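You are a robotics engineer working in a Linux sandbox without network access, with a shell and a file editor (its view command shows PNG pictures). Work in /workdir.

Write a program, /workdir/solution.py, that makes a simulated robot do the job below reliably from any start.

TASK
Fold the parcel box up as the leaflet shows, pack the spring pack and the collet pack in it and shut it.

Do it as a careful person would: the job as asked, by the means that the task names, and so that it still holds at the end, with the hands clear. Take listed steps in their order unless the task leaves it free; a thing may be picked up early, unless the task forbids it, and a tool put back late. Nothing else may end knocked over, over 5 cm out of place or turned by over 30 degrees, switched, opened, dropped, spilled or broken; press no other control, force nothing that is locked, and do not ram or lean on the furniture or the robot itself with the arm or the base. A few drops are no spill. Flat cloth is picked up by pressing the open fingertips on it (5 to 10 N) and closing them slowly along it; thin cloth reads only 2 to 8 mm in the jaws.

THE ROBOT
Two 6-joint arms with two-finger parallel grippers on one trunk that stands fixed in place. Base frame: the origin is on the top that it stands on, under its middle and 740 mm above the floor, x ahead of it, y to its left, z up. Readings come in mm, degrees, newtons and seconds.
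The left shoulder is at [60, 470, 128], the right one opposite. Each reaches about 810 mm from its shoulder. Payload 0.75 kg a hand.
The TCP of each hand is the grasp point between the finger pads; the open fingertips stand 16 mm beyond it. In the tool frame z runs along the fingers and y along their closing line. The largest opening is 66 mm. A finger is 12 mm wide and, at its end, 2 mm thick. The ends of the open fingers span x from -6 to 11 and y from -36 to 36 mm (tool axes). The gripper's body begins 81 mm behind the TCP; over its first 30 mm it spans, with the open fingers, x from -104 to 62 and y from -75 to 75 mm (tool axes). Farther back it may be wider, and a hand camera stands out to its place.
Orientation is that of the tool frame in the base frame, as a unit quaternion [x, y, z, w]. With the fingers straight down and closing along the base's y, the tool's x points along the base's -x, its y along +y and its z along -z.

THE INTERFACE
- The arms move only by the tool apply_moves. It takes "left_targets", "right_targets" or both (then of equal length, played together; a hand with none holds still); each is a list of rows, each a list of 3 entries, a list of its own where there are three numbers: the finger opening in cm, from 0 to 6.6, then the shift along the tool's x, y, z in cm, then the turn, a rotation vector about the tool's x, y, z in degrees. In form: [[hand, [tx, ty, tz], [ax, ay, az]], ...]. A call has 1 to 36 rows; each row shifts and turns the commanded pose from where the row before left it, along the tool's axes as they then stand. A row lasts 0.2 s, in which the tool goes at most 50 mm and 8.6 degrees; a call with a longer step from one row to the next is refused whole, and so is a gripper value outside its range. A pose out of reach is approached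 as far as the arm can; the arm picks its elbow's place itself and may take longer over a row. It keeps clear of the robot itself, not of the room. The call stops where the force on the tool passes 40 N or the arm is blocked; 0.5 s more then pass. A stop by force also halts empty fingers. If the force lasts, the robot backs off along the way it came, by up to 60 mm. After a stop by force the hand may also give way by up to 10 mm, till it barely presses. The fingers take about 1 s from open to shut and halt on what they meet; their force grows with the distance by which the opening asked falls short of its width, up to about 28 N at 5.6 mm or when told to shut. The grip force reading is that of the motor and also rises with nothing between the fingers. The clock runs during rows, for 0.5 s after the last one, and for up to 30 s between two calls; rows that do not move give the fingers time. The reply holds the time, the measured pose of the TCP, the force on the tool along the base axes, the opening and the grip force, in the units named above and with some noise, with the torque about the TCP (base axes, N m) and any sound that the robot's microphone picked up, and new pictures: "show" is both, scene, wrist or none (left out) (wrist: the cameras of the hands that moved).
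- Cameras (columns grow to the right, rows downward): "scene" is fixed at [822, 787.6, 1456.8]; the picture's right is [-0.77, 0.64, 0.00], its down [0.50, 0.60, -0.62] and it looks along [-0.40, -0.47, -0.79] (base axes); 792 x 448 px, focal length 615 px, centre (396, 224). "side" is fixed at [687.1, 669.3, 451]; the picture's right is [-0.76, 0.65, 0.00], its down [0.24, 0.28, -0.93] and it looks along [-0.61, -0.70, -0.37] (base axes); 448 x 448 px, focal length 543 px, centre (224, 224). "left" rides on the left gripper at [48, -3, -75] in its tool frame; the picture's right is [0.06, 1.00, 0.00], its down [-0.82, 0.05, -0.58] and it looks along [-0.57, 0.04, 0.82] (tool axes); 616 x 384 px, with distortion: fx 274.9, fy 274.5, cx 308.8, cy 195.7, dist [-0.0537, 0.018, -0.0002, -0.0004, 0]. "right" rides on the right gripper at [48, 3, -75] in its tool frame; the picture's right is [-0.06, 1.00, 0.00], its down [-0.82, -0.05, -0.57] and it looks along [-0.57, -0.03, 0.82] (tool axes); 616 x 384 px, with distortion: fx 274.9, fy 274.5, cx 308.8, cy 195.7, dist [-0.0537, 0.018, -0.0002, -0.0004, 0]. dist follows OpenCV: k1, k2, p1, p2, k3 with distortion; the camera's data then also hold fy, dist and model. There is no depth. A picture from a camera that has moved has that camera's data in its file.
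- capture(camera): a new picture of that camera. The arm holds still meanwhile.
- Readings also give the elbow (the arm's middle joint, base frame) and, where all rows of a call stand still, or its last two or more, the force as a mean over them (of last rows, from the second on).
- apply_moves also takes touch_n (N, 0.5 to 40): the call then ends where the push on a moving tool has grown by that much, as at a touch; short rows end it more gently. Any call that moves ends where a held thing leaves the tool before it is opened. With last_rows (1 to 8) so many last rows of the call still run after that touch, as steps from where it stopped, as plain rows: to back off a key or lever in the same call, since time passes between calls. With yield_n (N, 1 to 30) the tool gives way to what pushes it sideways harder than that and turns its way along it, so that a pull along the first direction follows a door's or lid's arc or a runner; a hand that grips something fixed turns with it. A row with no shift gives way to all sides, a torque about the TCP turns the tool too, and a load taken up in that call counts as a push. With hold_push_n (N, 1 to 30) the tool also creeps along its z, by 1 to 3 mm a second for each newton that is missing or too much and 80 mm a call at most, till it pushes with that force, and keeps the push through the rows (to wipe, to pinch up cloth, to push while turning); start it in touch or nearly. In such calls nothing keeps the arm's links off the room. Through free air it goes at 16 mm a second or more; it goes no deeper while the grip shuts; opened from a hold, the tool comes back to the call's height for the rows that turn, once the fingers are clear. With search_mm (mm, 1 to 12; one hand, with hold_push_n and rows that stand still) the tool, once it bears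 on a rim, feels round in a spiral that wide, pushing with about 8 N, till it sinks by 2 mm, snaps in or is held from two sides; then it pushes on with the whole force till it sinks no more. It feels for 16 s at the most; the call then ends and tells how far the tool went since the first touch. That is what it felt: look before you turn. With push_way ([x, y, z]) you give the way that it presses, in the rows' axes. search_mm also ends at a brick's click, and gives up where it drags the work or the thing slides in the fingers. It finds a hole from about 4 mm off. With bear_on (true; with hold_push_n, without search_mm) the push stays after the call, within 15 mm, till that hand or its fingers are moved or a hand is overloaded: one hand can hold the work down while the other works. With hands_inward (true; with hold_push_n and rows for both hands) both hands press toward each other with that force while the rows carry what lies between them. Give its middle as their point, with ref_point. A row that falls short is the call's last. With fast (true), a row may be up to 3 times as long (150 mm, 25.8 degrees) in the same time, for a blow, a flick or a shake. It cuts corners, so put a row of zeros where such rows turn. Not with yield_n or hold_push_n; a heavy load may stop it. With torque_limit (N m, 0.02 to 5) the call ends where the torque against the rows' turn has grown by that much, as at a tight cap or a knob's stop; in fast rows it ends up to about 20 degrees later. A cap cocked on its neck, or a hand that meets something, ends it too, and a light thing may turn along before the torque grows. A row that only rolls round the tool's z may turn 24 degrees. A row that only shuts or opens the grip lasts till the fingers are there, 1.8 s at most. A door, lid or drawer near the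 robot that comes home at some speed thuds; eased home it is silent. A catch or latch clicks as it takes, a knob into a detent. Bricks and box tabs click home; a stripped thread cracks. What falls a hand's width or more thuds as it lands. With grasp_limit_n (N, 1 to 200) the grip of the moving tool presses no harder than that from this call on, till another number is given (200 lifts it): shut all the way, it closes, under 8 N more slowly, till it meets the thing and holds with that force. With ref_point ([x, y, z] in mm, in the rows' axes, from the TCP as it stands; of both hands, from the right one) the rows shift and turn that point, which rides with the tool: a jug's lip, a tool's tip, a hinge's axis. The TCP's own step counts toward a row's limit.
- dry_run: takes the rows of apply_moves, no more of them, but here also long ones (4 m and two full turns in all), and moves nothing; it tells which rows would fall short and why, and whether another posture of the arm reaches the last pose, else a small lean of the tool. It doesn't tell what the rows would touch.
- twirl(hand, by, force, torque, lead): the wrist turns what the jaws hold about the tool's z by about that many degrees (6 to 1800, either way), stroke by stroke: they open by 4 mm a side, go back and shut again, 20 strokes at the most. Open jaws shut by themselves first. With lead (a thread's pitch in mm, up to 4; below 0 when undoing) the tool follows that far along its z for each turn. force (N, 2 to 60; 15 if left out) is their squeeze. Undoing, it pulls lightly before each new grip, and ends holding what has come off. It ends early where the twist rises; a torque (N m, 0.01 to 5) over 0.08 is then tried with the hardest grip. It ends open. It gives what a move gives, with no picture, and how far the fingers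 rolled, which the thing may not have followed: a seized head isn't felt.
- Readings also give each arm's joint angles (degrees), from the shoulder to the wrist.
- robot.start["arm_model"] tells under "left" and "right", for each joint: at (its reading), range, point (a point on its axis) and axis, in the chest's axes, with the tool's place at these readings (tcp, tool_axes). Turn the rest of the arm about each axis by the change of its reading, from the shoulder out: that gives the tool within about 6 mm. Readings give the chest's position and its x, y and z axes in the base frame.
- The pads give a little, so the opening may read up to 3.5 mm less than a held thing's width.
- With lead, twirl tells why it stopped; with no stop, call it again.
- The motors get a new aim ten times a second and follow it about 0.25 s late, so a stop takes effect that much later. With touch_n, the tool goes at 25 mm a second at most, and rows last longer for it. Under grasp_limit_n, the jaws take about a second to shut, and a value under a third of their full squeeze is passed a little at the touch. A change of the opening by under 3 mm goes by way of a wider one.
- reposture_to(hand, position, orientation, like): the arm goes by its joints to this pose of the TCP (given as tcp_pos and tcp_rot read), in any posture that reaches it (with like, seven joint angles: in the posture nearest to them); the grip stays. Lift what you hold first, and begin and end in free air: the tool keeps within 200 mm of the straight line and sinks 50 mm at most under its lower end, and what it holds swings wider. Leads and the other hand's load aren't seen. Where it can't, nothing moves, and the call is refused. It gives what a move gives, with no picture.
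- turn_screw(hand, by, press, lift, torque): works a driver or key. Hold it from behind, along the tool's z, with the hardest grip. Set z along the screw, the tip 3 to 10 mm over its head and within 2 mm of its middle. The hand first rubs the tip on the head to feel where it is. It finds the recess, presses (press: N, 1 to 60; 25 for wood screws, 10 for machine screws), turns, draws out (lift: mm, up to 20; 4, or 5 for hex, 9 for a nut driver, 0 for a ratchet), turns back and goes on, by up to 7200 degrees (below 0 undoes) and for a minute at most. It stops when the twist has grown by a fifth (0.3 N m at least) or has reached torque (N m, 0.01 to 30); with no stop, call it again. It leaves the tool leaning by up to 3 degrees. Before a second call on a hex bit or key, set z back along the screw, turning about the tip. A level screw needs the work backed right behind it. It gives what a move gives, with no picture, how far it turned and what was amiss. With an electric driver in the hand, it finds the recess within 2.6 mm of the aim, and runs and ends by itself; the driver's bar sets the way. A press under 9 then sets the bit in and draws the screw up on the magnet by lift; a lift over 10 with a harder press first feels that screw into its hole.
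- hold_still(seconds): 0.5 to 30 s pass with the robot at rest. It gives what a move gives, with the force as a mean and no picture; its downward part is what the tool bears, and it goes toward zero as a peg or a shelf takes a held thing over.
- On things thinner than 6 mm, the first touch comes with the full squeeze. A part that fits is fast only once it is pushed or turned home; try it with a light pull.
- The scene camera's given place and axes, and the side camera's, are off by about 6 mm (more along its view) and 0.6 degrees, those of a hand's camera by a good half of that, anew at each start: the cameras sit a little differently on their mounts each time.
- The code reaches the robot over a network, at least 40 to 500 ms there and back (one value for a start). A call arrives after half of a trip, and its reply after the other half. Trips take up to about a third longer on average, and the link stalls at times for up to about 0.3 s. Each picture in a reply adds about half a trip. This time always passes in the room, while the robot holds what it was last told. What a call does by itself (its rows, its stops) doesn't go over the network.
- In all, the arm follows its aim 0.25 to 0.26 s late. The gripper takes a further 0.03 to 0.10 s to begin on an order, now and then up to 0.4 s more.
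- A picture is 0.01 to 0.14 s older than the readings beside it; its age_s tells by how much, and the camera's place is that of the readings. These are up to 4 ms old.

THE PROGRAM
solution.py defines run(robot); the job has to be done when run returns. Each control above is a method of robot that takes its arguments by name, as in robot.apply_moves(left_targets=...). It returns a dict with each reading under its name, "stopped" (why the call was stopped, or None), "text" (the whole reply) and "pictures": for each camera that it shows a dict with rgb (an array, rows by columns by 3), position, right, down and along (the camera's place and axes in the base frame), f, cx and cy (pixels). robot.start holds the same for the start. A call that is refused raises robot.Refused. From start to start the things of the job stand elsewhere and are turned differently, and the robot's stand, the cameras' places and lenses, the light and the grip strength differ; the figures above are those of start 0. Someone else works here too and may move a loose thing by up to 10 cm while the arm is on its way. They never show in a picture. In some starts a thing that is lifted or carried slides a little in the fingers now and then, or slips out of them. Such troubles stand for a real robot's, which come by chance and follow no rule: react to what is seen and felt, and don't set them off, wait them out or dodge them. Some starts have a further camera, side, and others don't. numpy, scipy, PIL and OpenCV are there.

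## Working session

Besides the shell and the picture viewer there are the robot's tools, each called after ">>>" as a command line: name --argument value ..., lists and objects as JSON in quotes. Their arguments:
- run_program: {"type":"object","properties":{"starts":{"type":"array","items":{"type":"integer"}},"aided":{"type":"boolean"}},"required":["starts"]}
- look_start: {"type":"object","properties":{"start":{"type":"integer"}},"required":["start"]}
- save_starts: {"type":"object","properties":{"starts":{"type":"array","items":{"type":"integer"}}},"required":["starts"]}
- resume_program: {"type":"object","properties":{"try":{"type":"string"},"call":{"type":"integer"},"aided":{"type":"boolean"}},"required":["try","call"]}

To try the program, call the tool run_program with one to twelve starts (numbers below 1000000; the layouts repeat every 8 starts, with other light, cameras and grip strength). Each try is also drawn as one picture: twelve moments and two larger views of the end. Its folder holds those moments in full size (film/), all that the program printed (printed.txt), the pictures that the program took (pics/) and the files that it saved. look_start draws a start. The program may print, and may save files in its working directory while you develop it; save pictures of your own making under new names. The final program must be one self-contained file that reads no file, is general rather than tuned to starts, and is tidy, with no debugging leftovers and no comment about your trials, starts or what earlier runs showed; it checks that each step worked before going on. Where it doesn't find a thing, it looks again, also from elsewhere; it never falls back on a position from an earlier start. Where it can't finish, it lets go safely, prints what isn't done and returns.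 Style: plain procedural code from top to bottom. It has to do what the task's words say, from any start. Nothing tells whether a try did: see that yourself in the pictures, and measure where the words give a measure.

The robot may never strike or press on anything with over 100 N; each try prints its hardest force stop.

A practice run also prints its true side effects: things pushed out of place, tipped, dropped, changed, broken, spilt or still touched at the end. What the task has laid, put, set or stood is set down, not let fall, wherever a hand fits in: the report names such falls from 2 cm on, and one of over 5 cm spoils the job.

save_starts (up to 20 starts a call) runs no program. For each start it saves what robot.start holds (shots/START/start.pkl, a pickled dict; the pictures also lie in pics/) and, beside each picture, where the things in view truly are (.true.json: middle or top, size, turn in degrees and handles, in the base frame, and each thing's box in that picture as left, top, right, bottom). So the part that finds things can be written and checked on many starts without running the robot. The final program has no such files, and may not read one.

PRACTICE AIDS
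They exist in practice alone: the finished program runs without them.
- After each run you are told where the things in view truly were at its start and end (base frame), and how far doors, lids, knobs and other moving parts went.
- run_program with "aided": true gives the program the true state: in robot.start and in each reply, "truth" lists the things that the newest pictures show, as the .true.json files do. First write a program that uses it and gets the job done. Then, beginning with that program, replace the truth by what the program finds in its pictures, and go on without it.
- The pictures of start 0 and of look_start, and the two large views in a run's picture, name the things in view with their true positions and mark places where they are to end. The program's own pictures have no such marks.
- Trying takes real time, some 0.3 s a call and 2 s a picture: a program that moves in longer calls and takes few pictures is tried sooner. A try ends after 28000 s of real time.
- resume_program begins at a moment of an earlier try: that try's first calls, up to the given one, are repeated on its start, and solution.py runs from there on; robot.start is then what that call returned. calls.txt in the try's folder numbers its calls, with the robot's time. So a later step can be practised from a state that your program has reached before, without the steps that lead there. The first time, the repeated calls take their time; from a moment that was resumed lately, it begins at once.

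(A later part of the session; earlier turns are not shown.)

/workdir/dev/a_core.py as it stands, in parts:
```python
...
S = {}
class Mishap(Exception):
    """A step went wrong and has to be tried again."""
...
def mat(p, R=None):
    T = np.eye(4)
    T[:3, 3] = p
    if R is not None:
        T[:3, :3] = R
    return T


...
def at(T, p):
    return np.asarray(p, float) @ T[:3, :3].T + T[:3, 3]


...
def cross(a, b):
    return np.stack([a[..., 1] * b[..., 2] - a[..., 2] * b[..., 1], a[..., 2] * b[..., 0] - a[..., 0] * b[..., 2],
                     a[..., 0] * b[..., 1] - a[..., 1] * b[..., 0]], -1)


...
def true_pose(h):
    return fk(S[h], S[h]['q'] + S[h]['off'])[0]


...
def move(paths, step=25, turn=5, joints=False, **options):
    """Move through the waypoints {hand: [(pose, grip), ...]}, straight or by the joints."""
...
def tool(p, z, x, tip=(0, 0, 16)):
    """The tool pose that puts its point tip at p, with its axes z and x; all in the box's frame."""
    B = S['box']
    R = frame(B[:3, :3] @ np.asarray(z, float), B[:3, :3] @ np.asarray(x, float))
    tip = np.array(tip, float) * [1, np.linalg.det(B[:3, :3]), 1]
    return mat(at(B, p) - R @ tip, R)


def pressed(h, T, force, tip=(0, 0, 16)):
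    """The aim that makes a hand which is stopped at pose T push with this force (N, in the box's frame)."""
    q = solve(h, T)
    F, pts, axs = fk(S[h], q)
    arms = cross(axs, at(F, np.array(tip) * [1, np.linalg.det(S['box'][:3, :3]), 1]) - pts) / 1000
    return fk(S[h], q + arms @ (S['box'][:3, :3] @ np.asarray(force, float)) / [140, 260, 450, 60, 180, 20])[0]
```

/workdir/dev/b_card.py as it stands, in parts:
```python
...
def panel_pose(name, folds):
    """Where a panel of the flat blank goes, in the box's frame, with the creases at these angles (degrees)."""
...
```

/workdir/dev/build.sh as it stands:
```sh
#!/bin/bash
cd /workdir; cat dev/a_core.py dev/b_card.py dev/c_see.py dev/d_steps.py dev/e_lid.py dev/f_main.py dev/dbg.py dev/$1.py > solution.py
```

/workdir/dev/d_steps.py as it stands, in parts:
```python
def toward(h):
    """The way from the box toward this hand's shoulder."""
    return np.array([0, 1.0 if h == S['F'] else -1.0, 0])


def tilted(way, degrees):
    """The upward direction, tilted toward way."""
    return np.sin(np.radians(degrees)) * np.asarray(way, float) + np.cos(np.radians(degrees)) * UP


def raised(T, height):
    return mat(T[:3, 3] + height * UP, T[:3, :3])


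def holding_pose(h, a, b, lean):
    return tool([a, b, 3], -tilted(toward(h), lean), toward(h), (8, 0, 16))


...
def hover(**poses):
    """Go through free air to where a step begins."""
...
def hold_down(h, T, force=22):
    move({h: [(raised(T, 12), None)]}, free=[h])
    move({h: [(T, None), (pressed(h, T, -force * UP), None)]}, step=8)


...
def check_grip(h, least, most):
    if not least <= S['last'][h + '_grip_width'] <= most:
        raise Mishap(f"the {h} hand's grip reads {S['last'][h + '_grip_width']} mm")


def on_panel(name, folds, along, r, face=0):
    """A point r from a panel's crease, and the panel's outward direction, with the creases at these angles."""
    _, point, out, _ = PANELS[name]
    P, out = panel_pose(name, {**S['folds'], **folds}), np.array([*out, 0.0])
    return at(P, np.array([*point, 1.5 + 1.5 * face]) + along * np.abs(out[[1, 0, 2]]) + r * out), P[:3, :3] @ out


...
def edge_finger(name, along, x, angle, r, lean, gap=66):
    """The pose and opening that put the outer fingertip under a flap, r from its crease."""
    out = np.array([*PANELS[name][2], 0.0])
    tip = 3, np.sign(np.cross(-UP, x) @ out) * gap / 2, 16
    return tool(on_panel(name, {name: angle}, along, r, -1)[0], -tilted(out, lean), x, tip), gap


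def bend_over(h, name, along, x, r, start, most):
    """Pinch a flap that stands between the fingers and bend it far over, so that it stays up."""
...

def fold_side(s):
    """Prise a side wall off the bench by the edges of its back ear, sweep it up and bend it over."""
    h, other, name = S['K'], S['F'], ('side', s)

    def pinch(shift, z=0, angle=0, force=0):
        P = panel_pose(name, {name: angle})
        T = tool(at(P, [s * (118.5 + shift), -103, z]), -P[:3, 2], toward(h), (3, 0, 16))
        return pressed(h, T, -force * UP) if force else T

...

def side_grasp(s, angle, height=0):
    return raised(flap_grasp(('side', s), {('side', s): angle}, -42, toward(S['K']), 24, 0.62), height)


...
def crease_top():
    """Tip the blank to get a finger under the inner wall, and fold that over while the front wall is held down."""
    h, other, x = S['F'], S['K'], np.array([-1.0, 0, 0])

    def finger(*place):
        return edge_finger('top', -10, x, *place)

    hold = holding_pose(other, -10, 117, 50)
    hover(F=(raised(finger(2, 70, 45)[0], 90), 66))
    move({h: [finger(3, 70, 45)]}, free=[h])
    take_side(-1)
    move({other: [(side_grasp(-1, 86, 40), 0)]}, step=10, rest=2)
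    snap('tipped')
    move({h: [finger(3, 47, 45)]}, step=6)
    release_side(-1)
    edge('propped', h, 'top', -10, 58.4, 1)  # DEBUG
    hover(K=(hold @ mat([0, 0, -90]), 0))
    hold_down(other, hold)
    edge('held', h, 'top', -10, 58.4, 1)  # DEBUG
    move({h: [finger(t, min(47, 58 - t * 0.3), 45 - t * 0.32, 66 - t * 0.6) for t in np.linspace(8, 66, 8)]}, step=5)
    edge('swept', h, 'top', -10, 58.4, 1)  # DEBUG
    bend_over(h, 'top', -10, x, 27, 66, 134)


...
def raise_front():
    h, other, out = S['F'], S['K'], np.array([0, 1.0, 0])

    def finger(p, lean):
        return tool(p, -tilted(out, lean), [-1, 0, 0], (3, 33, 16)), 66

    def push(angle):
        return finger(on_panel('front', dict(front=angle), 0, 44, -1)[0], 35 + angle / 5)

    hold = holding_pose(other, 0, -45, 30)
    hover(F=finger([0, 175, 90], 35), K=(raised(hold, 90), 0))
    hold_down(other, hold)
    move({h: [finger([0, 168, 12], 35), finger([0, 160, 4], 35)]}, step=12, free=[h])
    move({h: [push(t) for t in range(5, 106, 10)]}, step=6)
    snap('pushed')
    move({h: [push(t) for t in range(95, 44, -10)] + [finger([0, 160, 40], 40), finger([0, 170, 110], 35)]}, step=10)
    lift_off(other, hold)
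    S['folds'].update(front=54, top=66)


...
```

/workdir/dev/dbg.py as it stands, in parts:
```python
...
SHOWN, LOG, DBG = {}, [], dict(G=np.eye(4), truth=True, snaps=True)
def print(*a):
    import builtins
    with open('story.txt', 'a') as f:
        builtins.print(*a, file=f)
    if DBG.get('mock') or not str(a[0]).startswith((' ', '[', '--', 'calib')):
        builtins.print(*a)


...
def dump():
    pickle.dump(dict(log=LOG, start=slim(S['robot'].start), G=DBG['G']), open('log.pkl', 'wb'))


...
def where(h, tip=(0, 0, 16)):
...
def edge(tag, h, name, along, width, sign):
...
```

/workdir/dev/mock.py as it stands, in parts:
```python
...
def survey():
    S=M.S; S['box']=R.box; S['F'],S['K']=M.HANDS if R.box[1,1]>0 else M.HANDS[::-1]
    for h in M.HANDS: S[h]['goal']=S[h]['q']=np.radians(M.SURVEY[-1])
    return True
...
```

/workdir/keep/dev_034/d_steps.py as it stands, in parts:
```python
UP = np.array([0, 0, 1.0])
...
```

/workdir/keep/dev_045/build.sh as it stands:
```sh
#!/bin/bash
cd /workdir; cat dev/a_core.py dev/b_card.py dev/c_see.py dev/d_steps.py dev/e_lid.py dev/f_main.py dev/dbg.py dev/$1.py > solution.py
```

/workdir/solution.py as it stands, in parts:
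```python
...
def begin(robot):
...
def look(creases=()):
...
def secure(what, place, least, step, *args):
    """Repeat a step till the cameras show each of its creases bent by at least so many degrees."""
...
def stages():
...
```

>>> run_program --starts '[31]' --aided true

```text
start 31: the program ran to its end; ended at 233 s after 115 calls; force stops 0; side effects: none; picture: runs/048_start31/film.png
truly, at the start (base frame, mm): parcel box middle [158.0, 7.0, 2.0], turned -3.0 degrees; spring pack middle [270.0, -292.0, 9.0], turned -15.0 degrees; parcel box inside top [158.0, 8.0, 3.0], turned -3.0 degrees; collet pack middle [34.0, -340.0, 9.0], turned 22.0 degrees; parcel box lid flap middle [174.0, 361.0, 2.0], turned to 0.0 degrees (shut 90.0, open 0.0); parcel box right lid wing middle [276.0, 246.0, 2.0], turned to 0.0 degrees (shut 90.0, open 0.0); parcel box inner wall middle [150.0, -176.0, 2.0], turned to -0.0 degrees (shut 90.0, open 0.0); parcel box right front ear middle [270.0, -121.0, 2.0], turned to -0.0 degrees (shut 90.0, open 0.0); parcel box lid middle [168.0, 248.0, 2.0], turned to 0.0 degrees (shut 90.0, open 0.0); parcel box wall top middle [151.0, -146.0, 2.0], turned to -0.0 degrees (shut 90.0, open 0.0); parcel box front wall middle [152.0, -117.0, 2.0], turned to -0.0 degrees (shut 90.0, open 0.0); parcel box right back ear middle [281.0, 124.0, 2.0], turned to 0.0 degrees (shut 90.0, open 0.0)
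truly, at the end (base frame, mm): parcel box middle [226.0, 29.0, 2.0], turned -1.0 degrees; spring pack middle [270.0, -292.0, 9.0], turned -15.0 degrees; parcel box inside top [226.0, 31.0, 3.0], turned -1.0 degrees; collet pack middle [34.0, -340.0, 9.0], turned 22.0 degrees; parcel box inner wall middle [224.0, -154.0, 2.0], turned to -0.0 degrees (shut 90.0, open 0.0); parcel box lid middle [229.0, 270.0, 2.0], turned to -0.1 degrees (shut 90.0, open 0.0); parcel box wall top middle [225.0, -124.0, 2.0], turned to -0.0 degrees (shut 90.0, open 0.0); parcel box back wall middle [228.0, 152.0, 2.0], turned to 0.1 degrees (shut 90.0, open 0.0); parcel box front wall middle [225.0, -94.0, 2.0], turned to 0.0 degrees (shut 90.0, open 0.0); parcel box right lid wing middle [337.0, 273.0, 2.0], turned to 0.1 degrees (shut 90.0, open 0.0); parcel box right front ear middle [343.0, -95.0, 2.0], turned to -0.0 degrees (shut 90.0, open 0.0); parcel box right back ear middle [346.0, 150.0, 2.0], turned to 0.5 degrees (shut 90.0, open 0.0); parcel box left lid wing middle [121.0, 275.0, 2.0], turned to 0.1 degrees (shut 90.0, open 0.0); parcel box left back ear middle [110.0, 153.0, 3.0], turned to 1.3 degrees (shut 90.0, open 0.0); parcel box left front ear middle [107.0, -92.0, 2.0], turned to 0.0 degrees (shut 90.0, open 0.0); parcel box lid flap middle [230.0, 384.0, 2.0], turned to 0.3 degrees (shut 90.0, open 0.0)
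truly, parts that move: parcel box lid flap turns from 90 (shut) to 0 (open) degrees: 0 at the start, 0 to 0.3 on the way, 0.3 at the end; parcel box right lid wing turns from 90 (shut) to 0 (open) degrees: 0 at the start, 0 to 0.2 on the way, 0.1 at the end; parcel box inner wall turns from 90 (shut) to 0 (open) degrees: -0 at the start, -0 to -0 on the way, -0 at the end; parcel box right front ear turns from 90 (shut) to 0 (open) degrees: -0 at the start, -0 to -0 on the way, -0 at the end; parcel box lid turns from 90 (shut) to 0 (open) degrees: 0 at the start, -0.1 to 0 on the way, -0.1 at the end; parcel box wall top turns from 90 (shut) to 0 (open) degrees: -0 at the start, -0 to -0 on the way, -0 at the end; parcel box front wall turns from 90 (shut) to 0 (open) degrees: -0 at the start, -0 to 0.1 on the way, 0 at the end; parcel box right back ear turns from 90 (shut) to 0 (open) degrees: 0 at the start, 0 to 0.8 on the way, 0.5 at the end
```

```bash
cd /workdir; cut -c1-220 runs/048_start31/story.txt
```

```text
calibrated 7 [154.7   9.4] [ 0.7 -0.3  0.4 -2.1  0.3  1.2] [-0.8  0.4 -0.2  2.8  1.2  4.1]
[10] t=45 look [154.6   9.3] err[-0.1 -0.  -0.1] moved[-0.1  0.1  0.1] |
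[20] t=62 look [164.5  26.9] err[-0.5 -0.3  0.1] moved[-0.  -1.6  0.6] |
 1 47 set: in[93.7  4.8] out[142.    0.2] g48.5 F[14. -3.] down: in[95.1 -0.1] out[142.5  -0.1] g47.4 F[ 7. 12.]
 1 47.6 set: in[92.3  5.2] out[141.5   0.3] g49.4 F[13. -3.] down: in[93.2  2.3] out[142.1   2.3] g48.9 F[ 5. 18.]
 1 48.2 set: in[92.3  5. ] out[141.8   0.2] g49.7 F[13. -4.] down: in[94.3 -0.2] out[142.3  -0.2] g48.0 F[ 4. 14.]
 1 48.8 set: in[91.5  5.2] out[141.6   0.2] g50.3 F[12. -4.] down: in[92.2  2.6] out[141.9   2.4] g49.7 F[ 4. 19.]
 1 49.4 set: in[91.8  5.4] out[142.1   0.4] g50.5 F[13. -3.] down: in[92.6  2.5] out[142.3   2.3] g49.8 F[ 3. 19.]
 1 50 set: in[91.8  5.4] out[142.8   0.3] g51.3 F[13. -2.] down: in[91.8  2.6] out[142.2   2.2] g50.4 F[ 4. 19.]
 1 50.6 set: in[90.8  5.3] out[142.9   0.2] g52.3 F[13. -1.] down: in[91.5  2.3] out[143.   2.] g51.5 F[ 5. 19.]
[62] t=140 look [161.8  26.1] err[-0.2  0.1  0.1] moved[-3.   0.4 -1.2] |
[72] t=158 look [221.9  32. ] err[-0.1 -0.1  0.1] moved[-2.   0.1  0. ] |
 -1 47 set: in[93.5  4.7] out[142.1   0.2] g48.8 F[-12.   7.] down: in[94.7 -0.3] out[142.5  -0.1] g47.8 F[-7. 18.]
 -1 47.6 set: in[92.8  4.5] out[142.4   0. ] g49.8 F[-13.   8.] down: in[94.4 -0.2] out[142.6  -0. ] g48.2 F[-7. 12.]
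 -1 48.2 set: in[93.6  4.6] out[143.8   0.1] g50.4 F[-12.  11.] down: in[92.6  2.6] out[142.3   2.6] g49.7 F[-6. 21.]
 -1 48.8 set: in[91.7  4.6] out[141.7  -0. ] g50.3 F[-11.   5.] down: in[91.9  2.6] out[141.9   2.6] g50.0 F[-5. 23.]
 -1 49.4 set: in[90.5  5. ] out[141.7   0.2] g51.4 F[-13.   5.] down: in[91.6  2.5] out[142.3   2.3] g50.7 F[-5. 22.]
 -1 50 set: in[90.9  4.8] out[142.2  -0. ] g51.5 F[-12.  10.] down: in[91.6  2.6] out[142.3   2.4] g50.7 F[-5. 26.]
 -1 50.6 set: in[89.6  5. ] out[141.7   0.1] g52.3 F[-11.   6.] down: in[90.6  2.5] out[142.3   2.5] g51.7 F[-5. 21.]
[114] t=232 look [223.1  31.7] err[-0.2 -0.2 -0.3] moved[1.3 0.3 0.9] |
```

```bash
cd /workdir; python3 - <<'E'
s=open('dev/d_steps.py').read()
a=s.index('def fold_side'); b=s.index('def side_grasp')
new='''def seat_in_slit(s):
    """Take a back ear by its two edges: one fingertip against its outer edge, the other in the slit beside it."""
    h = S['K']
    for gap in (46.6, 45.7, 47.5, 44.8):
        tip = 3, np.sign(np.cross(-UP, toward(h))[0]) * s * gap / 2, 16

        def finger(lean, out=0, z=0, down=0, push=0):
            T = tool([s * (142.4 + out), -103, z], -tilted([s, 0, 0], lean), toward(h), tip)
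            return pressed(h, T, [-s * push, 0, -down]), gap

        def height():
            return at(true_pose(h), np.multiply(tip, [1, np.linalg.det(S['box'][:3, :3]), 1]))[2]

        move({h: [finger(5, 5, 30), finger(5, 5, 10)]}, free=[h], rest=2)
        move({h: [finger(5, 5, 0, 1), finger(5, 0, 0, 1, 11)]}, step=5)
        bench = height()
        move({h: [finger(2, 0, 0, 4, 7), finger(-0.5, 0, 0, 14, 4)]}, step=5, rest=2)
        print('   seat', gap, round(bench, 1), round(height(), 1), S['last'][h + '_grip_width'])  # DEBUG
        if height() < bench + 1.2:
            move({h: [(finger(0, 0, 0, 7)[0], 0)]}, rest=3)
            return check_grip(h, 42, 50)
        move({h: [finger(0, 0, 0), finger(0, 1, 12)]}, step=5)
    raise Mishap('the finger does not find the slit beside the ear')


def fold_side(s):
    """Prise a side wall off the bench by its back ear, sweep it up and bend it over."""
    h, other, name = S['K'], S['F'], ('side', s)

    def pinch(angle, out=0, z=0):
        P = panel_pose(name, {name: angle})
        return tool(at(P, [s * (118.5 + out), -103, z]), -P[:3, 2], toward(h), (3, 0, 16))

    def finger(*place):
        return edge_finger(name, -72, toward(h), *place)

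    hold = holding_pose(other, max(0, 155 - S['box'][0, 3]), -3, 50)
    hover(K=(pinch(0, 0, 90), 60), F=(hold @ mat([0, 0, -90]), 0))
    hold_down(other, hold, 20)
    seat_in_slit(s)
    move({h: [(pinch(t), 0) for t in range(0, 33, 4)]}, step=3)
    edge('prised', h, name, -103, 53.1, 0); where(h)  # DEBUG
    check_grip(h, 42, 50)
    move({h: [(pinch(14), 0), (pinch(14, 2, 1), 52), (pinch(14, 3, 22), 52)]}, step=3)
    move({h: [finger(35, 64, 0), finger(14, 61, 8), finger(2, 58, 14)]}, step=8)
    move({h: [finger(t, min(51, 55 - t * 0.3), 14 - t / 20, 66 - t / 2) for t in np.linspace(2, 80, 9)]}, step=6)
    edge('swept', h, name, -72, 53.1, 0)  # DEBUG
    bend_over(h, name, -72, toward(h), 22, 80, 140)


'''
s=s[:a]+new+s[b:]
s=s.replace("bend_over(h, 'top', -10, x, 27, 66, 134)","bend_over(h, 'top', -10, x, 27, 66, 140)")
s=s.replace("""return finger(on_panel('front', dict(front=angle), 0, 44, -1)[0], 35 + angle / 5)""","""return finger(on_panel('front', dict(front=angle), 0, 44, -1)[0], 42 + angle / 8)""")
s=s.replace("""    hover(F=finger([0, 175, 90], 35), K=(raised(hold, 90), 0))
    hold_down(other, hold)
    move({h: [finger([0, 168, 12], 35), finger([0, 160, 4], 35)]}, step=12, free=[h])""","""    hover(F=finger([0, 215, 90], 42), K=(raised(hold, 90), 0))
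    hold_down(other, hold)
    move({h: [finger([0, 210, 45], 42), finger([0, 175, 9], 42), finger([0, 163, 4], 42)]}, step=12, free=[h])""")
s=s.replace("finger([0, 160, 40], 40), finger([0, 170, 110], 35)]}","finger([0, 160, 40], 45), finger([0, 170, 110], 40)]}")
open('dev/d_steps.py','w').write(s)
E
dev/build.sh exp10;  python3 dev/mock.py 0 | head -24;  python3 dev/mock.py 7 | head -30
```

```text
-- far side
   seat 46.6 -0.0 0.0 66.1
18 fold_side:715 l.big-r.big=10
19 fold_side:718 l.big-r.big=10
-- near side
   seat 46.6 -0.0 0.0 66.1
44 fold_side:715 l.big-r.big=10
45 fold_side:718 l.big-r.big=10
46 fold_side:719 r.rail-mast=20
47 fold_side:720 r.rail-mast=21
-- ear
68 fold_ear:798 l.big-mast=19
-- ear
-- ear
-- ear
-- top
-- front
-- roll
-- back
-- wing
189 crease_wing:965 r.rail-flap=7
-- wing
198 crease_wing:962 r.big-behind=10 r.wrist-behind=12
-- flap
-- far side
   seat 46.6 -0.0 0.0 66.1
18 fold_side:715 l.big-r.big=10
19 fold_side:718 l.big-r.big=10
20 fold_side:719 l.rail-leaflet=19
-- near side
   seat 46.6 -0.0 0.0 66.1
44 fold_side:715 l.big-r.big=10
45 fold_side:718 l.big-r.big=10
46 fold_side:719 l.rail-mast=20
47 fold_side:720 l.rail-mast=21
-- ear
68 fold_ear:798 r.big-mast=19
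-- ear
-- ear
-- ear
90 fold_ear:795 l.rail-leaflet=12
91 fold_ear:797 l.rail-leaflet=17 l.big-leaflet=17
92 fold_ear:798 l.big-leaflet=18
-- top
-- front
-- roll
136 take_side:733 l.rail-leaflet=13
137 stand_side:836 l.rail-leaflet=17
138 release_side:738 l.rail-leaflet=13
139 release_side:739 l.rail-leaflet=20
-- back
-- wing
184 crease_wing:960 l.big-leaflet=18
189 crease_wing:965 l.rail-flap=7
```

```bash
cd /workdir; cat >> dev/dbg.py <<'E'


class Counted:
    def __init__(self, robot, n=0):
        self.robot, self.n, self.start, self.Refused = robot, n, robot.start, robot.Refused

    def __getattr__(self, name):
        def call(**k):
            self.n += 1
            return getattr(self.robot, name)(**k)
        return call


def checkpoint(i):
    if not DBG.get('mock'):
        pickle.dump(dict(S={k: v for k, v in S.items() if k not in ('robot', 'last', 'dbg')}, G=DBG['G'], n=S['robot'].n, i=i), open(f'ck{i}.pkl', 'wb'))


def restore(robot, blob):
    import base64
    ck = pickle.loads(base64.b64decode(blob))
    S.update(ck['S'], robot=Counted(robot, ck['n']), last=robot.start)
    DBG['G'] = ck['G']
    return ck['i']
E
cat > dev/exp10.py <<'E'


def run(robot):
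    try:
        if 'BLOB' in globals():
            first = restore(robot, BLOB)
        else:
            first = 0
            begin(Counted(robot))
            survey()
            look()
        for i, (what, *step) in list(enumerate(stages()))[first:globals().get('LAST', 99)]:
            checkpoint(i)
            print('--', i, what, S['robot'].n)
            secure(what, *step)
    except (Stuck, Mishap) as e:
        print('STUCK', e)
    finally:
        dump()
E
cat > dev/resume.sh <<'E'
#!/bin/bash
# resume.sh RUN_startS stage [last] [exp]: build solution.py that goes on from that stage's checkpoint; prints the call number
cd /workdir; dev/build.sh ${4:-exp10}
python3 - "$@" <<'P'
import sys,base64,pickle
b=open(f'runs/{sys.argv[1]}/ck{sys.argv[2]}.pkl','rb').read()
open('solution.py','a').write(f"\nBLOB = {base64.b64encode(b)!r}\nLAST = {sys.argv[3] if len(sys.argv)>3 else 99}\n")
print('try',sys.argv[1],'call',pickle.loads(b)['n'])
P
E
chmod +x dev/resume.sh; dev/build.sh exp10; python3 dev/mock.py 3 | tail -3
```

```text
251 tuck_flap:1101 l.rail-lid=7 l.rail-flap=7 l.cam-flap=7
252 tuck_flap:1103 l.rail-lid=7 l.rail-flap=7 l.cam-flap=7
calls 253 time 674
```

>>> run_program --starts '[24,31,29]' --aided true

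```text
start 24: the program ran to its end; ended at 269 s after 113 calls; force stops 0; side effects: none; picture: runs/049_start24/film.png
truly, at the start (base frame, mm): parcel box middle [166.0, -2.0, 2.0], turned 174.0 degrees; spring pack middle [79.0, 306.0, 9.0], turned -155.0 degrees; parcel box inside top [165.0, -4.0, 3.0], turned 174.0 degrees; collet pack middle [217.0, 252.0, 9.0], turned 161.0 degrees; parcel box left side middle [283.0, -14.0, 2.0], turned to 0.0 degrees (shut 90.0, open 0.0); parcel box left front ear middle [295.0, 108.0, 2.0], turned to -0.0 degrees (shut 90.0, open 0.0); parcel box left back ear middle [271.0, -136.0, 2.0], turned to 0.0 degrees (shut 90.0, open 0.0); parcel box front wall middle [178.0, 121.0, 2.0], turned to -0.0 degrees (shut 90.0, open 0.0); parcel box wall top middle [181.0, 150.0, 2.0], turned to -0.0 degrees (shut 90.0, open 0.0); parcel box back wall middle [153.0, -125.0, 2.0], turned to -0.0 degrees (shut 90.0, open 0.0); parcel box inner wall middle [184.0, 180.0, 2.0], turned to -0.0 degrees (shut 90.0, open 0.0); parcel box right side middle [48.0, 10.0, 2.0], turned to 0.0 degrees (shut 90.0, open 0.0); parcel box left lid wing middle [249.0, -256.0, 2.0], turned to 0.0 degrees (shut 90.0, open 0.0); parcel box right front ear middle [60.0, 132.0, 2.0], turned to -0.0 degrees (shut 90.0, open 0.0); parcel box right back ear middle [36.0, -112.0, 2.0], turned to 0.0 degrees (shut 90.0, open 0.0); parcel box lid middle [142.0, -242.0, 2.0], turned to 0.0 degrees (shut 90.0, open 0.0)
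truly, at the end (base frame, mm): parcel box middle [168.0, -23.0, 2.0], turned 180.0 degrees; spring pack middle [79.0, 306.0, 9.0], turned -155.0 degrees; parcel box inside top [168.0, -25.0, 3.0], turned 180.0 degrees; collet pack middle [217.0, 252.0, 9.0], turned 161.0 degrees; parcel box inner wall middle [168.0, 160.0, 2.0], turned to 0.0 degrees (shut 90.0, open 0.0); parcel box wall top middle [168.0, 130.0, 2.0], turned to 0.0 degrees (shut 90.0, open 0.0); parcel box lid middle [167.0, -264.0, 2.0], turned to -0.1 degrees (shut 90.0, open 0.0); parcel box front wall middle [168.0, 100.0, 2.0], turned to -0.0 degrees (shut 90.0, open 0.0); parcel box back wall middle [167.0, -146.0, 2.0], turned to 0.1 degrees (shut 90.0, open 0.0); parcel box left front ear middle [282.0, 99.0, 16.0], turned to -0.0 degrees (shut 90.0, open 0.0); parcel box left back ear middle [281.0, -146.0, 16.0], turned to -1.6 degrees (shut 90.0, open 0.0); parcel box left lid wing middle [275.0, -268.0, 2.0], turned to 0.1 degrees (shut 90.0, open 0.0); parcel box right lid wing middle [59.0, -267.0, 2.0], turned to 0.1 degrees (shut 90.0, open 0.0); parcel box right front ear middle [50.0, 100.0, 2.0], turned to 0.0 degrees (shut 90.0, open 0.0); parcel box right back ear middle [49.0, -145.0, 2.0], turned to 0.1 degrees (shut 90.0, open 0.0); parcel box lid flap middle [166.0, -378.0, 2.0], turned to 0.2 degrees (shut 90.0, open 0.0)
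truly, parts that move: parcel box left side turns from 90 (shut) to 0 (open) degrees: 0 at the start, 0 to 73.1 on the way, 34 at the end; parcel box left front ear turns from 90 (shut) to 0 (open) degrees: -0 at the start, -0 to -0 on the way, -0 at the end; parcel box left back ear turns from 90 (shut) to 0 (open) degrees: 0 at the start, -1.6 to 2 on the way, -1.6 at the end; parcel box front wall turns from 90 (shut) to 0 (open) degrees: -0 at the start, -0 to 0.1 on the way, -0 at the end; parcel box wall top turns from 90 (shut) to 0 (open) degrees: -0 at the start, -0 to -0 on the way, 0 at the end; parcel box back wall turns from 90 (shut) to 0 (open) degrees: -0 at the start, -0.1 to 0.2 on the way, 0.1 at the end; parcel box inner wall turns from 90 (shut) to 0 (open) degrees: -0 at the start, -0 to -0 on the way, 0 at the end; parcel box right side turns from 90 (shut) to 0 (open) degrees: 0 at the start, 0 to 0.3 on the way, 0.3 at the end
far side: the right hand's grip reads 8.0 mm
far side: the finger does not find the slit beside the ear
far side: the finger does not find the slit beside the ear
STUCK far side

start 31: the program ran to its end; ended at 580 s after 231 calls; force stops 3, the hardest at 41 N; side effects: none; picture: runs/049_start31/film.png
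truly, at the start (base frame, mm): parcel box middle [158.0, 7.0, 2.0], turned -3.0 degrees; spring pack middle [270.0, -292.0, 9.0], turned -15.0 degrees; parcel box inside top [158.0, 8.0, 3.0], turned -3.0 degrees; collet pack middle [34.0, -340.0, 9.0], turned 22.0 degrees; parcel box lid flap middle [174.0, 361.0, 2.0], turned to 0.0 degrees (shut 90.0, open 0.0); parcel box right lid wing middle [276.0, 246.0, 2.0], turned to 0.0 degrees (shut 90.0, open 0.0); parcel box inner wall middle [150.0, -176.0, 2.0], turned to -0.0 degrees (shut 90.0, open 0.0); parcel box right front ear middle [270.0, -121.0, 2.0], turned to -0.0 degrees (shut 90.0, open 0.0); parcel box lid middle [168.0, 248.0, 2.0], turned to 0.0 degrees (shut 90.0, open 0.0); parcel box wall top middle [151.0, -146.0, 2.0], turned to -0.0 degrees (shut 90.0, open 0.0); parcel box front wall middle [152.0, -117.0, 2.0], turned to -0.0 degrees (shut 90.0, open 0.0); parcel box right back ear middle [281.0, 124.0, 2.0], turned to 0.0 degrees (shut 90.0, open 0.0)
truly, at the end (base frame, mm): parcel box middle [217.0, 19.0, 2.0], turned 0.0 degrees; spring pack middle [288.0, -301.0, 9.0], turned -26.0 degrees; parcel box inside top [217.0, 21.0, 3.0], turned 0.0 degrees; collet pack middle [34.0, -340.0, 9.0], turned 22.0 degrees; parcel box inner wall middle [218.0, -109.0, 74.0], turned to -1.4 degrees (shut 90.0, open 0.0); parcel box wall top middle [218.0, -112.0, 45.0], turned to 47.9 degrees (shut 90.0, open 0.0); parcel box front wall middle [218.0, -95.0, 22.0], turned to 48.9 degrees (shut 90.0, open 0.0); parcel box right front ear middle [297.0, -83.0, 38.0], turned to 72.0 degrees (shut 90.0, open 0.0); parcel box right back ear middle [296.0, 122.0, 38.0], turned to 71.0 degrees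 (shut 90.0, open 0.0); parcel box lid middle [216.0, 260.0, 2.0], turned to -0.0 degrees (shut 90.0, open 0.0); parcel box back wall middle [216.0, 142.0, 2.0], turned to -0.0 degrees (shut 90.0, open 0.0); parcel box left front ear middle [139.0, -84.0, 38.0], turned to 72.1 degrees (shut 90.0, open 0.0); parcel box left back ear middle [137.0, 122.0, 38.0], turned to 70.0 degrees (shut 90.0, open 0.0); parcel box right lid wing middle [324.0, 264.0, 2.0], turned to 0.4 degrees (shut 90.0, open 0.0); parcel box left lid wing middle [108.0, 263.0, 2.0], turned to 0.2 degrees (shut 90.0, open 0.0); parcel box lid flap middle [215.0, 374.0, 2.0], turned to 0.1 degrees (shut 90.0, open 0.0)
truly, parts that move: parcel box lid flap turns from 90 (shut) to 0 (open) degrees: 0 at the start, 0 to 0.2 on the way, 0.1 at the end; parcel box right lid wing turns from 90 (shut) to 0 (open) degrees: 0 at the start, 0 to 0.4 on the way, 0.4 at the end; parcel box inner wall turns from 90 (shut) to 0 (open) degrees: -0 at the start, -4.8 to 13.4 on the way, -1.4 at the end; parcel box right front ear turns from 90 (shut) to 0 (open) degrees: -0 at the start, -1.1 to 139.2 on the way, 72 at the end; parcel box lid turns from 90 (shut) to 0 (open) degrees: 0 at the start, -0.3 to 0.4 on the way, -0 at the end; parcel box wall top turns from 90 (shut) to 0 (open) degrees: -0 at the start, -0.5 to 76.3 on the way, 47.9 at the end; parcel box front wall turns from 90 (shut) to 0 (open) degrees: -0 at the start, -0.1 to 101.5 on the way, 48.9 at the end; parcel box right back ear turns from 90 (shut) to 0 (open) degrees: 0 at the start, -1.2 to 139.6 on the way, 71 at the end
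far side: the left hand's grip reads 0.0 mm
ASTRAY right (np.float64(7.584074953106876), np.float64(1.6368718285375075))
STOP stopped in row 3 (right hand): the force on the tool passed its limit at 40 N (the readings are from after the stop); the commanded pose is now the measured one []
roll: stopped in row 3 (right hand): the force on the tool passed its limit at 40 N (the readings are from after the stop); the commanded pose is now the measured one
ASTRAY right (np.float64(9.97851323124626), np.float64(2.074423812517818))
STOP stopped in row 2 (right hand): the force on the tool passed its limit at 40 N (the readings are from after the stop); the commanded pose is now the measured one []
roll: stopped in row 2 (right hand): the force on the tool passed its limit at 40 N (the readings are from after the stop); the commanded pose is now the measured one
ASTRAY right (np.float64(11.975611870176664), np.float64(2.930527601328192))
STOP stopped in row 3 (right hand): the force on the tool passed its limit at 41 N (the readings are from after the stop); the commanded pose is now the measured one []
roll: stopped in row 3 (right hand): the force on the tool passed its limit at 41 N (the readings are from after the stop); the commanded pose is now the measured one
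STUCK roll

start 29: the program ran to its end; ended at 204 s after 83 calls; force stops 0; side effects: none; picture: runs/049_start29/film.png
truly, at the start (base frame, mm): parcel box middle [212.0, 14.0, 2.0], turned -169.0 degrees; spring pack middle [4.0, 331.0, 9.0], turned 149.0 degrees; parcel box inside top [212.0, 12.0, 3.0], turned -169.0 degrees; collet pack middle [189.0, 345.0, 9.0], turned -164.0 degrees; parcel box lid flap middle [280.0, -334.0, 2.0], turned to 0.0 degrees (shut 90.0, open 0.0); parcel box left front ear middle [304.0, 157.0, 2.0], turned to -0.0 degrees (shut 90.0, open 0.0); parcel box inner wall middle [177.0, 193.0, 2.0], turned to -0.0 degrees (shut 90.0, open 0.0); parcel box left lid wing middle [364.0, -206.0, 2.0], turned to 0.0 degrees (shut 90.0, open 0.0); parcel box wall top middle [182.0, 164.0, 2.0], turned to -0.0 degrees (shut 90.0, open 0.0); parcel box lid middle [258.0, -223.0, 2.0], turned to 0.0 degrees (shut 90.0, open 0.0); parcel box front wall middle [188.0, 135.0, 2.0], turned to -0.0 degrees (shut 90.0, open 0.0); parcel box right lid wing middle [153.0, -247.0, 2.0], turned to 0.0 degrees (shut 90.0, open 0.0); parcel box left side middle [328.0, 36.0, 2.0], turned to 0.0 degrees (shut 90.0, open 0.0); parcel box right front ear middle [72.0, 111.0, 2.0], turned to -0.0 degrees (shut 90.0, open 0.0); parcel box left back ear middle [351.0, -84.0, 2.0], turned to 0.0 degrees (shut 90.0, open 0.0); parcel box back wall middle [235.0, -107.0, 2.0], turned to -0.0 degrees (shut 90.0, open 0.0)
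truly, at the end (base frame, mm): parcel box middle [196.0, -23.0, 2.0], turned -179.0 degrees; spring pack middle [4.0, 331.0, 9.0], turned 149.0 degrees; parcel box inside top [196.0, -24.0, 3.0], turned -179.0 degrees; collet pack middle [189.0, 345.0, 9.0], turned -164.0 degrees; parcel box inner wall middle [193.0, 160.0, 2.0], turned to -0.0 degrees (shut 90.0, open 0.0); parcel box wall top middle [194.0, 130.0, 2.0], turned to -0.0 degrees (shut 90.0, open 0.0); parcel box lid middle [200.0, -264.0, 2.0], turned to -0.0 degrees (shut 90.0, open 0.0); parcel box front wall middle [194.0, 101.0, 2.0], turned to 0.0 degrees (shut 90.0, open 0.0); parcel box back wall middle [198.0, -146.0, 2.0], turned to 0.0 degrees (shut 90.0, open 0.0); parcel box left lid wing middle [308.0, -266.0, 2.0], turned to 0.1 degrees (shut 90.0, open 0.0); parcel box left back ear middle [315.0, -143.0, 10.0], turned to 1.0 degrees (shut 90.0, open 0.0); parcel box left front ear middle [311.0, 102.0, 10.0], turned to 0.0 degrees (shut 90.0, open 0.0); parcel box right lid wing middle [92.0, -269.0, 2.0], turned to 0.2 degrees (shut 90.0, open 0.0); parcel box right front ear middle [76.0, 98.0, 2.0], turned to 0.0 degrees (shut 90.0, open 0.0); parcel box right back ear middle [80.0, -147.0, 2.0], turned to 0.1 degrees (shut 90.0, open 0.0); parcel box lid flap middle [202.0, -377.0, 2.0], turned to 0.1 degrees (shut 90.0, open 0.0)
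truly, parts that move: parcel box lid flap turns from 90 (shut) to 0 (open) degrees: 0 at the start, 0 to 0.1 on the way, 0.1 at the end; parcel box left front ear turns from 90 (shut) to 0 (open) degrees: -0 at the start, -0 to -0 on the way, 0 at the end; parcel box inner wall turns from 90 (shut) to 0 (open) degrees: -0 at the start, -0 to -0 on the way, -0 at the end; parcel box left lid wing turns from 90 (shut) to 0 (open) degrees: 0 at the start, 0 to 0.1 on the way, 0.1 at the end; parcel box wall top turns from 90 (shut) to 0 (open) degrees: -0 at the start, -0 to -0 on the way, -0 at the end; parcel box lid turns from 90 (shut) to 0 (open) degrees: 0 at the start, -0.1 to 0 on the way, -0 at the end; parcel box front wall turns from 90 (shut) to 0 (open) degrees: -0 at the start, -0 to -0 on the way, 0 at the end; parcel box right lid wing turns from 90 (shut) to 0 (open) degrees: 0 at the start, 0 to 0.2 on the way, 0.2 at the end
far side: the right hand's grip reads 0.0 mm
far side: the right hand's grip reads 0.1 mm
far side: the right hand's grip reads 0.0 mm
STUCK far side
```

```bash
cd /workdir; for s in 24 29 31; do cut -c1-130 runs/049_start$s/story.txt | grep -v '^STOP\|^calib\|slid'; done
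```

```text
[10] t=46 look [164.2  -3.4] err[ 0.3 -0.5  0. ] moved[-0.1 -0.  -0. ] |
-- 0 far side 11
[21] t=66 look [167.4 -25.3] err[ 0.3 -0.4  0.3] moved[ 2.2  0.1 -1.7] |
   seat 46.6 0.6 0.4 47.6
  s+ prised r-25.7 n 0.5 F[ 3.  2. -2.] H[-1. -1. 22.] s+=31 [-0.4 -0.   0.1]
      r at[115.  -99.9  14.8] off[-0.1  0.1  0.2] F[ 2.5  2.1 -1.5] g46.2
  s+ swept r-17.1 n 8.7 F[9. 5. 0.] H[-2.  0. 23.] s+=58 [-5.2 -0.7 -1.7]
far side: the right hand's grip reads 8.0 mm
    in fold_side:722 bend_over:666 check_grip:641
[43] t=120 look [144.6 -23.6] err[0.  0.4 0.1] moved[-22.7   0.2  -1.5] s+:5/nan |
[54] t=139 look [165.9 -24.3] err[ 0.1 -0.3  0.1] moved[ 0.8  1.1 -0.8] |
   seat 46.6 0.6 2.5 47.9
   seat 45.7 0.4 2.4 46.6
   seat 47.5 0.5 2.5 47.9
   seat 44.8 0.7 2.4 45.6
far side: the finger does not find the slit beside the ear
    in fold_side:714 seat_in_slit:697
[83] t=204 look [165.8 -23.9] err[ 0.  -0.   0.2] moved[ 0.  0. -0.] s+:32/nan |
   seat 46.6 0.5 2.5 48.0
   seat 45.7 0.7 2.7 47.2
   seat 47.5 0.7 2.6 48.9
   seat 44.8 0.6 2.4 46.0
far side: the finger does not find the slit beside the ear
    in fold_side:714 seat_in_slit:697
[112] t=268 look [165.7 -24.3] err[-0.1 -0.4  0.1] moved[ 0.  0. -0.] s+:33/nan |
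STUCK far side
[10] t=45 look [205.6  11.4] err[0.  0.2 0. ] moved[ 0.  0. -0.] |
-- 0 far side 11
[21] t=64 look [193.4 -25.2] err[0.4 0.2 0. ] moved[ 1.  -0.4  2.4] |
   seat 46.6 3.1 2.9 45.9
far side: the right hand's grip reads 0.0 mm
    in fold_side:714 seat_in_slit:695 check_grip:641
[38] t=100 look [193.6 -25.2] err[0.6 0.2 0. ] moved[ 0.  0. -0.] s+:-0/nan |
   seat 46.6 2.5 -0.1 47.4
  s+ prised r-25.6 n 0.3 F[ 2.  6. -5.] H[-1. -3. 21.] s+=33 [-1.2  0.3 -0.7]
      r at[112.6 -99.2  15.3] off[-2.5  0.8  0.6] F[ 1.7  5.6 -5.1] g46.4
  s+ swept r-47.2 n36.6 F[ 6.  8. -1.] H[-1. -1. 20.] s+=13 [-1.4  0.3 -0.9]
far side: the right hand's grip reads 0.1 mm
    in fold_side:722 bend_over:666 check_grip:641
[60] t=152 look [191.4 -25. ] err[-0.2  0.1  0.1] moved[-1.3  0.4 -0.9] s+:13/nan |
   seat 46.6 4.1 -0.1 47.7
  s+ prised r-26.5 n-4.1 F[ 3. 10. -8.] H[-0.  0. 21.] s+=42 [-1.5 -0.  -0.4]
      r at[112.5 -98.1  15.3] off[-2.7  1.9  0.6] F[ 3.  10.4 -8.4] g46.8
  s+ swept r-44.4 n37.0 F[ 6.  8. -2.] H[-1.  0. 22.] s+=18 [-1.5 -0.2 -0.4]
far side: the right hand's grip reads 0.0 mm
    in fold_side:722 bend_over:666 check_grip:641
[82] t=204 look [189.9 -25.2] err[-0.1  0.2 -0.2] moved[-1.7 -0.3 -0.3] s+:17/nan |
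STUCK far side
[10] t=45 look [154.9   9.4] err[ 0.1 -0.2 -0. ] moved[-0.1  0.1  0.1] |
-- 0 far side 11
[21] t=62 look [165.2  25.9] err[-0.  -0.1  0.1] moved[ 0.2 -0.9  0.6] |
   seat 46.6 0.3 -0.3 47.5
  s+ prised r-26.1 n 0.8 F[ 3.  4. -6.] H[-1. -0. 22.] s+=32 [-0.6  0.1 -0.3]
      l at[113.4 -99.2  15.2] off[-1.7  0.8  0.5] F[ 2.9  3.9 -6.1] g46.1
  s+ swept r-48.7 n36.4 F[ 6. 10. -1.] H[-2.  1. 22.] s+=12 [-0.8 -0.1 -0.4]
far side: the left hand's grip reads 0.0 mm
    in fold_side:722 bend_over:666 check_grip:641
[43] t=112 look [164.   25.8] err[-0.2  0.1  0.2] moved[-1.   0.  -0.6] s+:12/nan |
   seat 46.6 0.3 2.4 47.4
   seat 45.7 0.5 0.1 46.8
  s+ prised r-27.0 n-3.1 F[ 2.  4. -3.] H[-1.  1. 21.] s+=41 [-0.8  0.3  0. ]
      l at[113.  -98.5  15.2] off[-2.1  1.5  0.5] F[ 2.4  4.5 -2.9] g45.6
  s+ swept r-16.5 n11.0 F[10.  8. -1.] H[-1.  1. 22.] s+=66 [-2.6 -0.3 -0.9]
[65] t=169 look [165.7  25.8] err[-0.1  0.   0.3] moved[ 1.7 -0.  -0.9] s+:66/nan |
-- 1 near side 66
[76] t=188 look [223.   31.5] err[-0.2 -0.3  0.2] moved[-0.8  0.8  0. ] |
   seat 46.6 0.4 0.0 47.5
  s- prised r-25.5 n-0.2 F[-6. -8.  0.] H[-0.  0. 22.] s-=32 [0.6 0.3 0.3]
      l at[-114.5 -100.3   14.5] off[ 0.7 -0.3 -0.2] F[-5.7 -8.1  0.4] g46.3
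  s- swept r-21.5 n10.6 F[-6. -8.  2.] H[ 0.  1. 22.] s-=70 [1.8 0.5 0.6]
[94] t=236 look [225.   32.2] err[ 0.2 -0.4  0.1] moved[ 1.7 -0.7 -0.3] s-:65/nan |
-- 2 ear 95
[105] t=253 look [214.7  21. ] err[ 0.5 -0.2 -0.1] moved[ 1.2 -0.8  0. ] |
[115] t=284 look [214.9  21.3] err[ 0.7 -0.5  0. ] moved[0. 0. 0.] e-+:66/71 | e-+=71
-- 3 ear 116
[125] t=315 look [214.4  21.2] err[ 0.2 -0.1  0.1] moved[-0.  -0.3  0. ] e++:73/71 | e++=71
-- 4 ear 126
[135] t=346 look [214.9  21.3] err[-0.2 -0.2  0.2] moved[ 1. -0.  0.] e--:72/70 | e--=70
-- 5 ear 136
[145] t=376 look [214.6  21.5] err[-0.6 -0.   0.2] moved[-0.  -0.3  0. ] e+-:71/71 | e+-=71
-- 6 top 146
  [152] tipped [-0.2 -0.6 -0.3] tilt9 s-=76
  top propped r-11.5 n-1.7 F[-1.  3.  1.] H[-0.  0. -7.] top=1 front=2 back=1 [ 3.2 -0.8  0. ]
  top held r-11.8 n-2.1 F[-1.  3.  1.] H[-1.  1. 24.] inner=6 top=7 [ 3.4 -1.4 -0.3]
  top swept r-20.8 n 7.1 F[-4.  9. -0.] H[-0.  1. 23.] inner=13 top=49 [ 3.4 -1.4 -0.3]
[166] t=433 look [219.1  21.4] err[-0.1  2.4  0.1] moved[ 4.  -2.3  0. ] top:70/62 front:1/1 | top=62
-- 7 front 167
[177] t=450 look [214.   18.5] err[ 0.2  1.4 -0. ] moved[ 0.8  0.2 -0.2] |
  [183] pushed [-0.1 -0.3 -0. ]  e++=124 e-+=124 front=102 inner=-5 s+=63 s-=63 top=28
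[187] t=479 look [214.2  20.3] err[ 0.  -0.4  0.2] moved[ 0.3  0.  -0.3] top:45/48 front:50/50 | e++=72 e-+=72 front=50 inner=-1 t
-- 8 roll 188
ASTRAY right (np.float64(7.584074953106876), np.float64(1.6368718285375075))
roll: stopped in row 3 (right hand): the force on the tool passed its limit at 40 N (the readings are from after the stop); the co
    in roll_front:857 move:270 play:229
[201] t=512 look [214.1  21. ] err[-0.1 -0.5  0.3] moved[ 0.  -0.7  0. ] front:49/49 |
ASTRAY right (np.float64(9.97851323124626), np.float64(2.074423812517818))
roll: stopped in row 2 (right hand): the force on the tool passed its limit at 40 N (the readings are from after the stop); the co
    in roll_front:858 move:270 play:229
[216] t=547 look [216.   21.3] err[ 1.5 -0.2 -0.5] moved[ 0.3 -0.7  0.3] front:48/49 |
ASTRAY right (np.float64(11.975611870176664), np.float64(2.930527601328192))
roll: stopped in row 3 (right hand): the force on the tool passed its limit at 41 N (the readings are from after the stop); the co
    in roll_front:857 move:270 play:229
[230] t=580 look [216.2  21.6] err[ 1.7 -0.4 -0.5] moved[0. 0. 0.] front:48/49 |
STUCK roll
```

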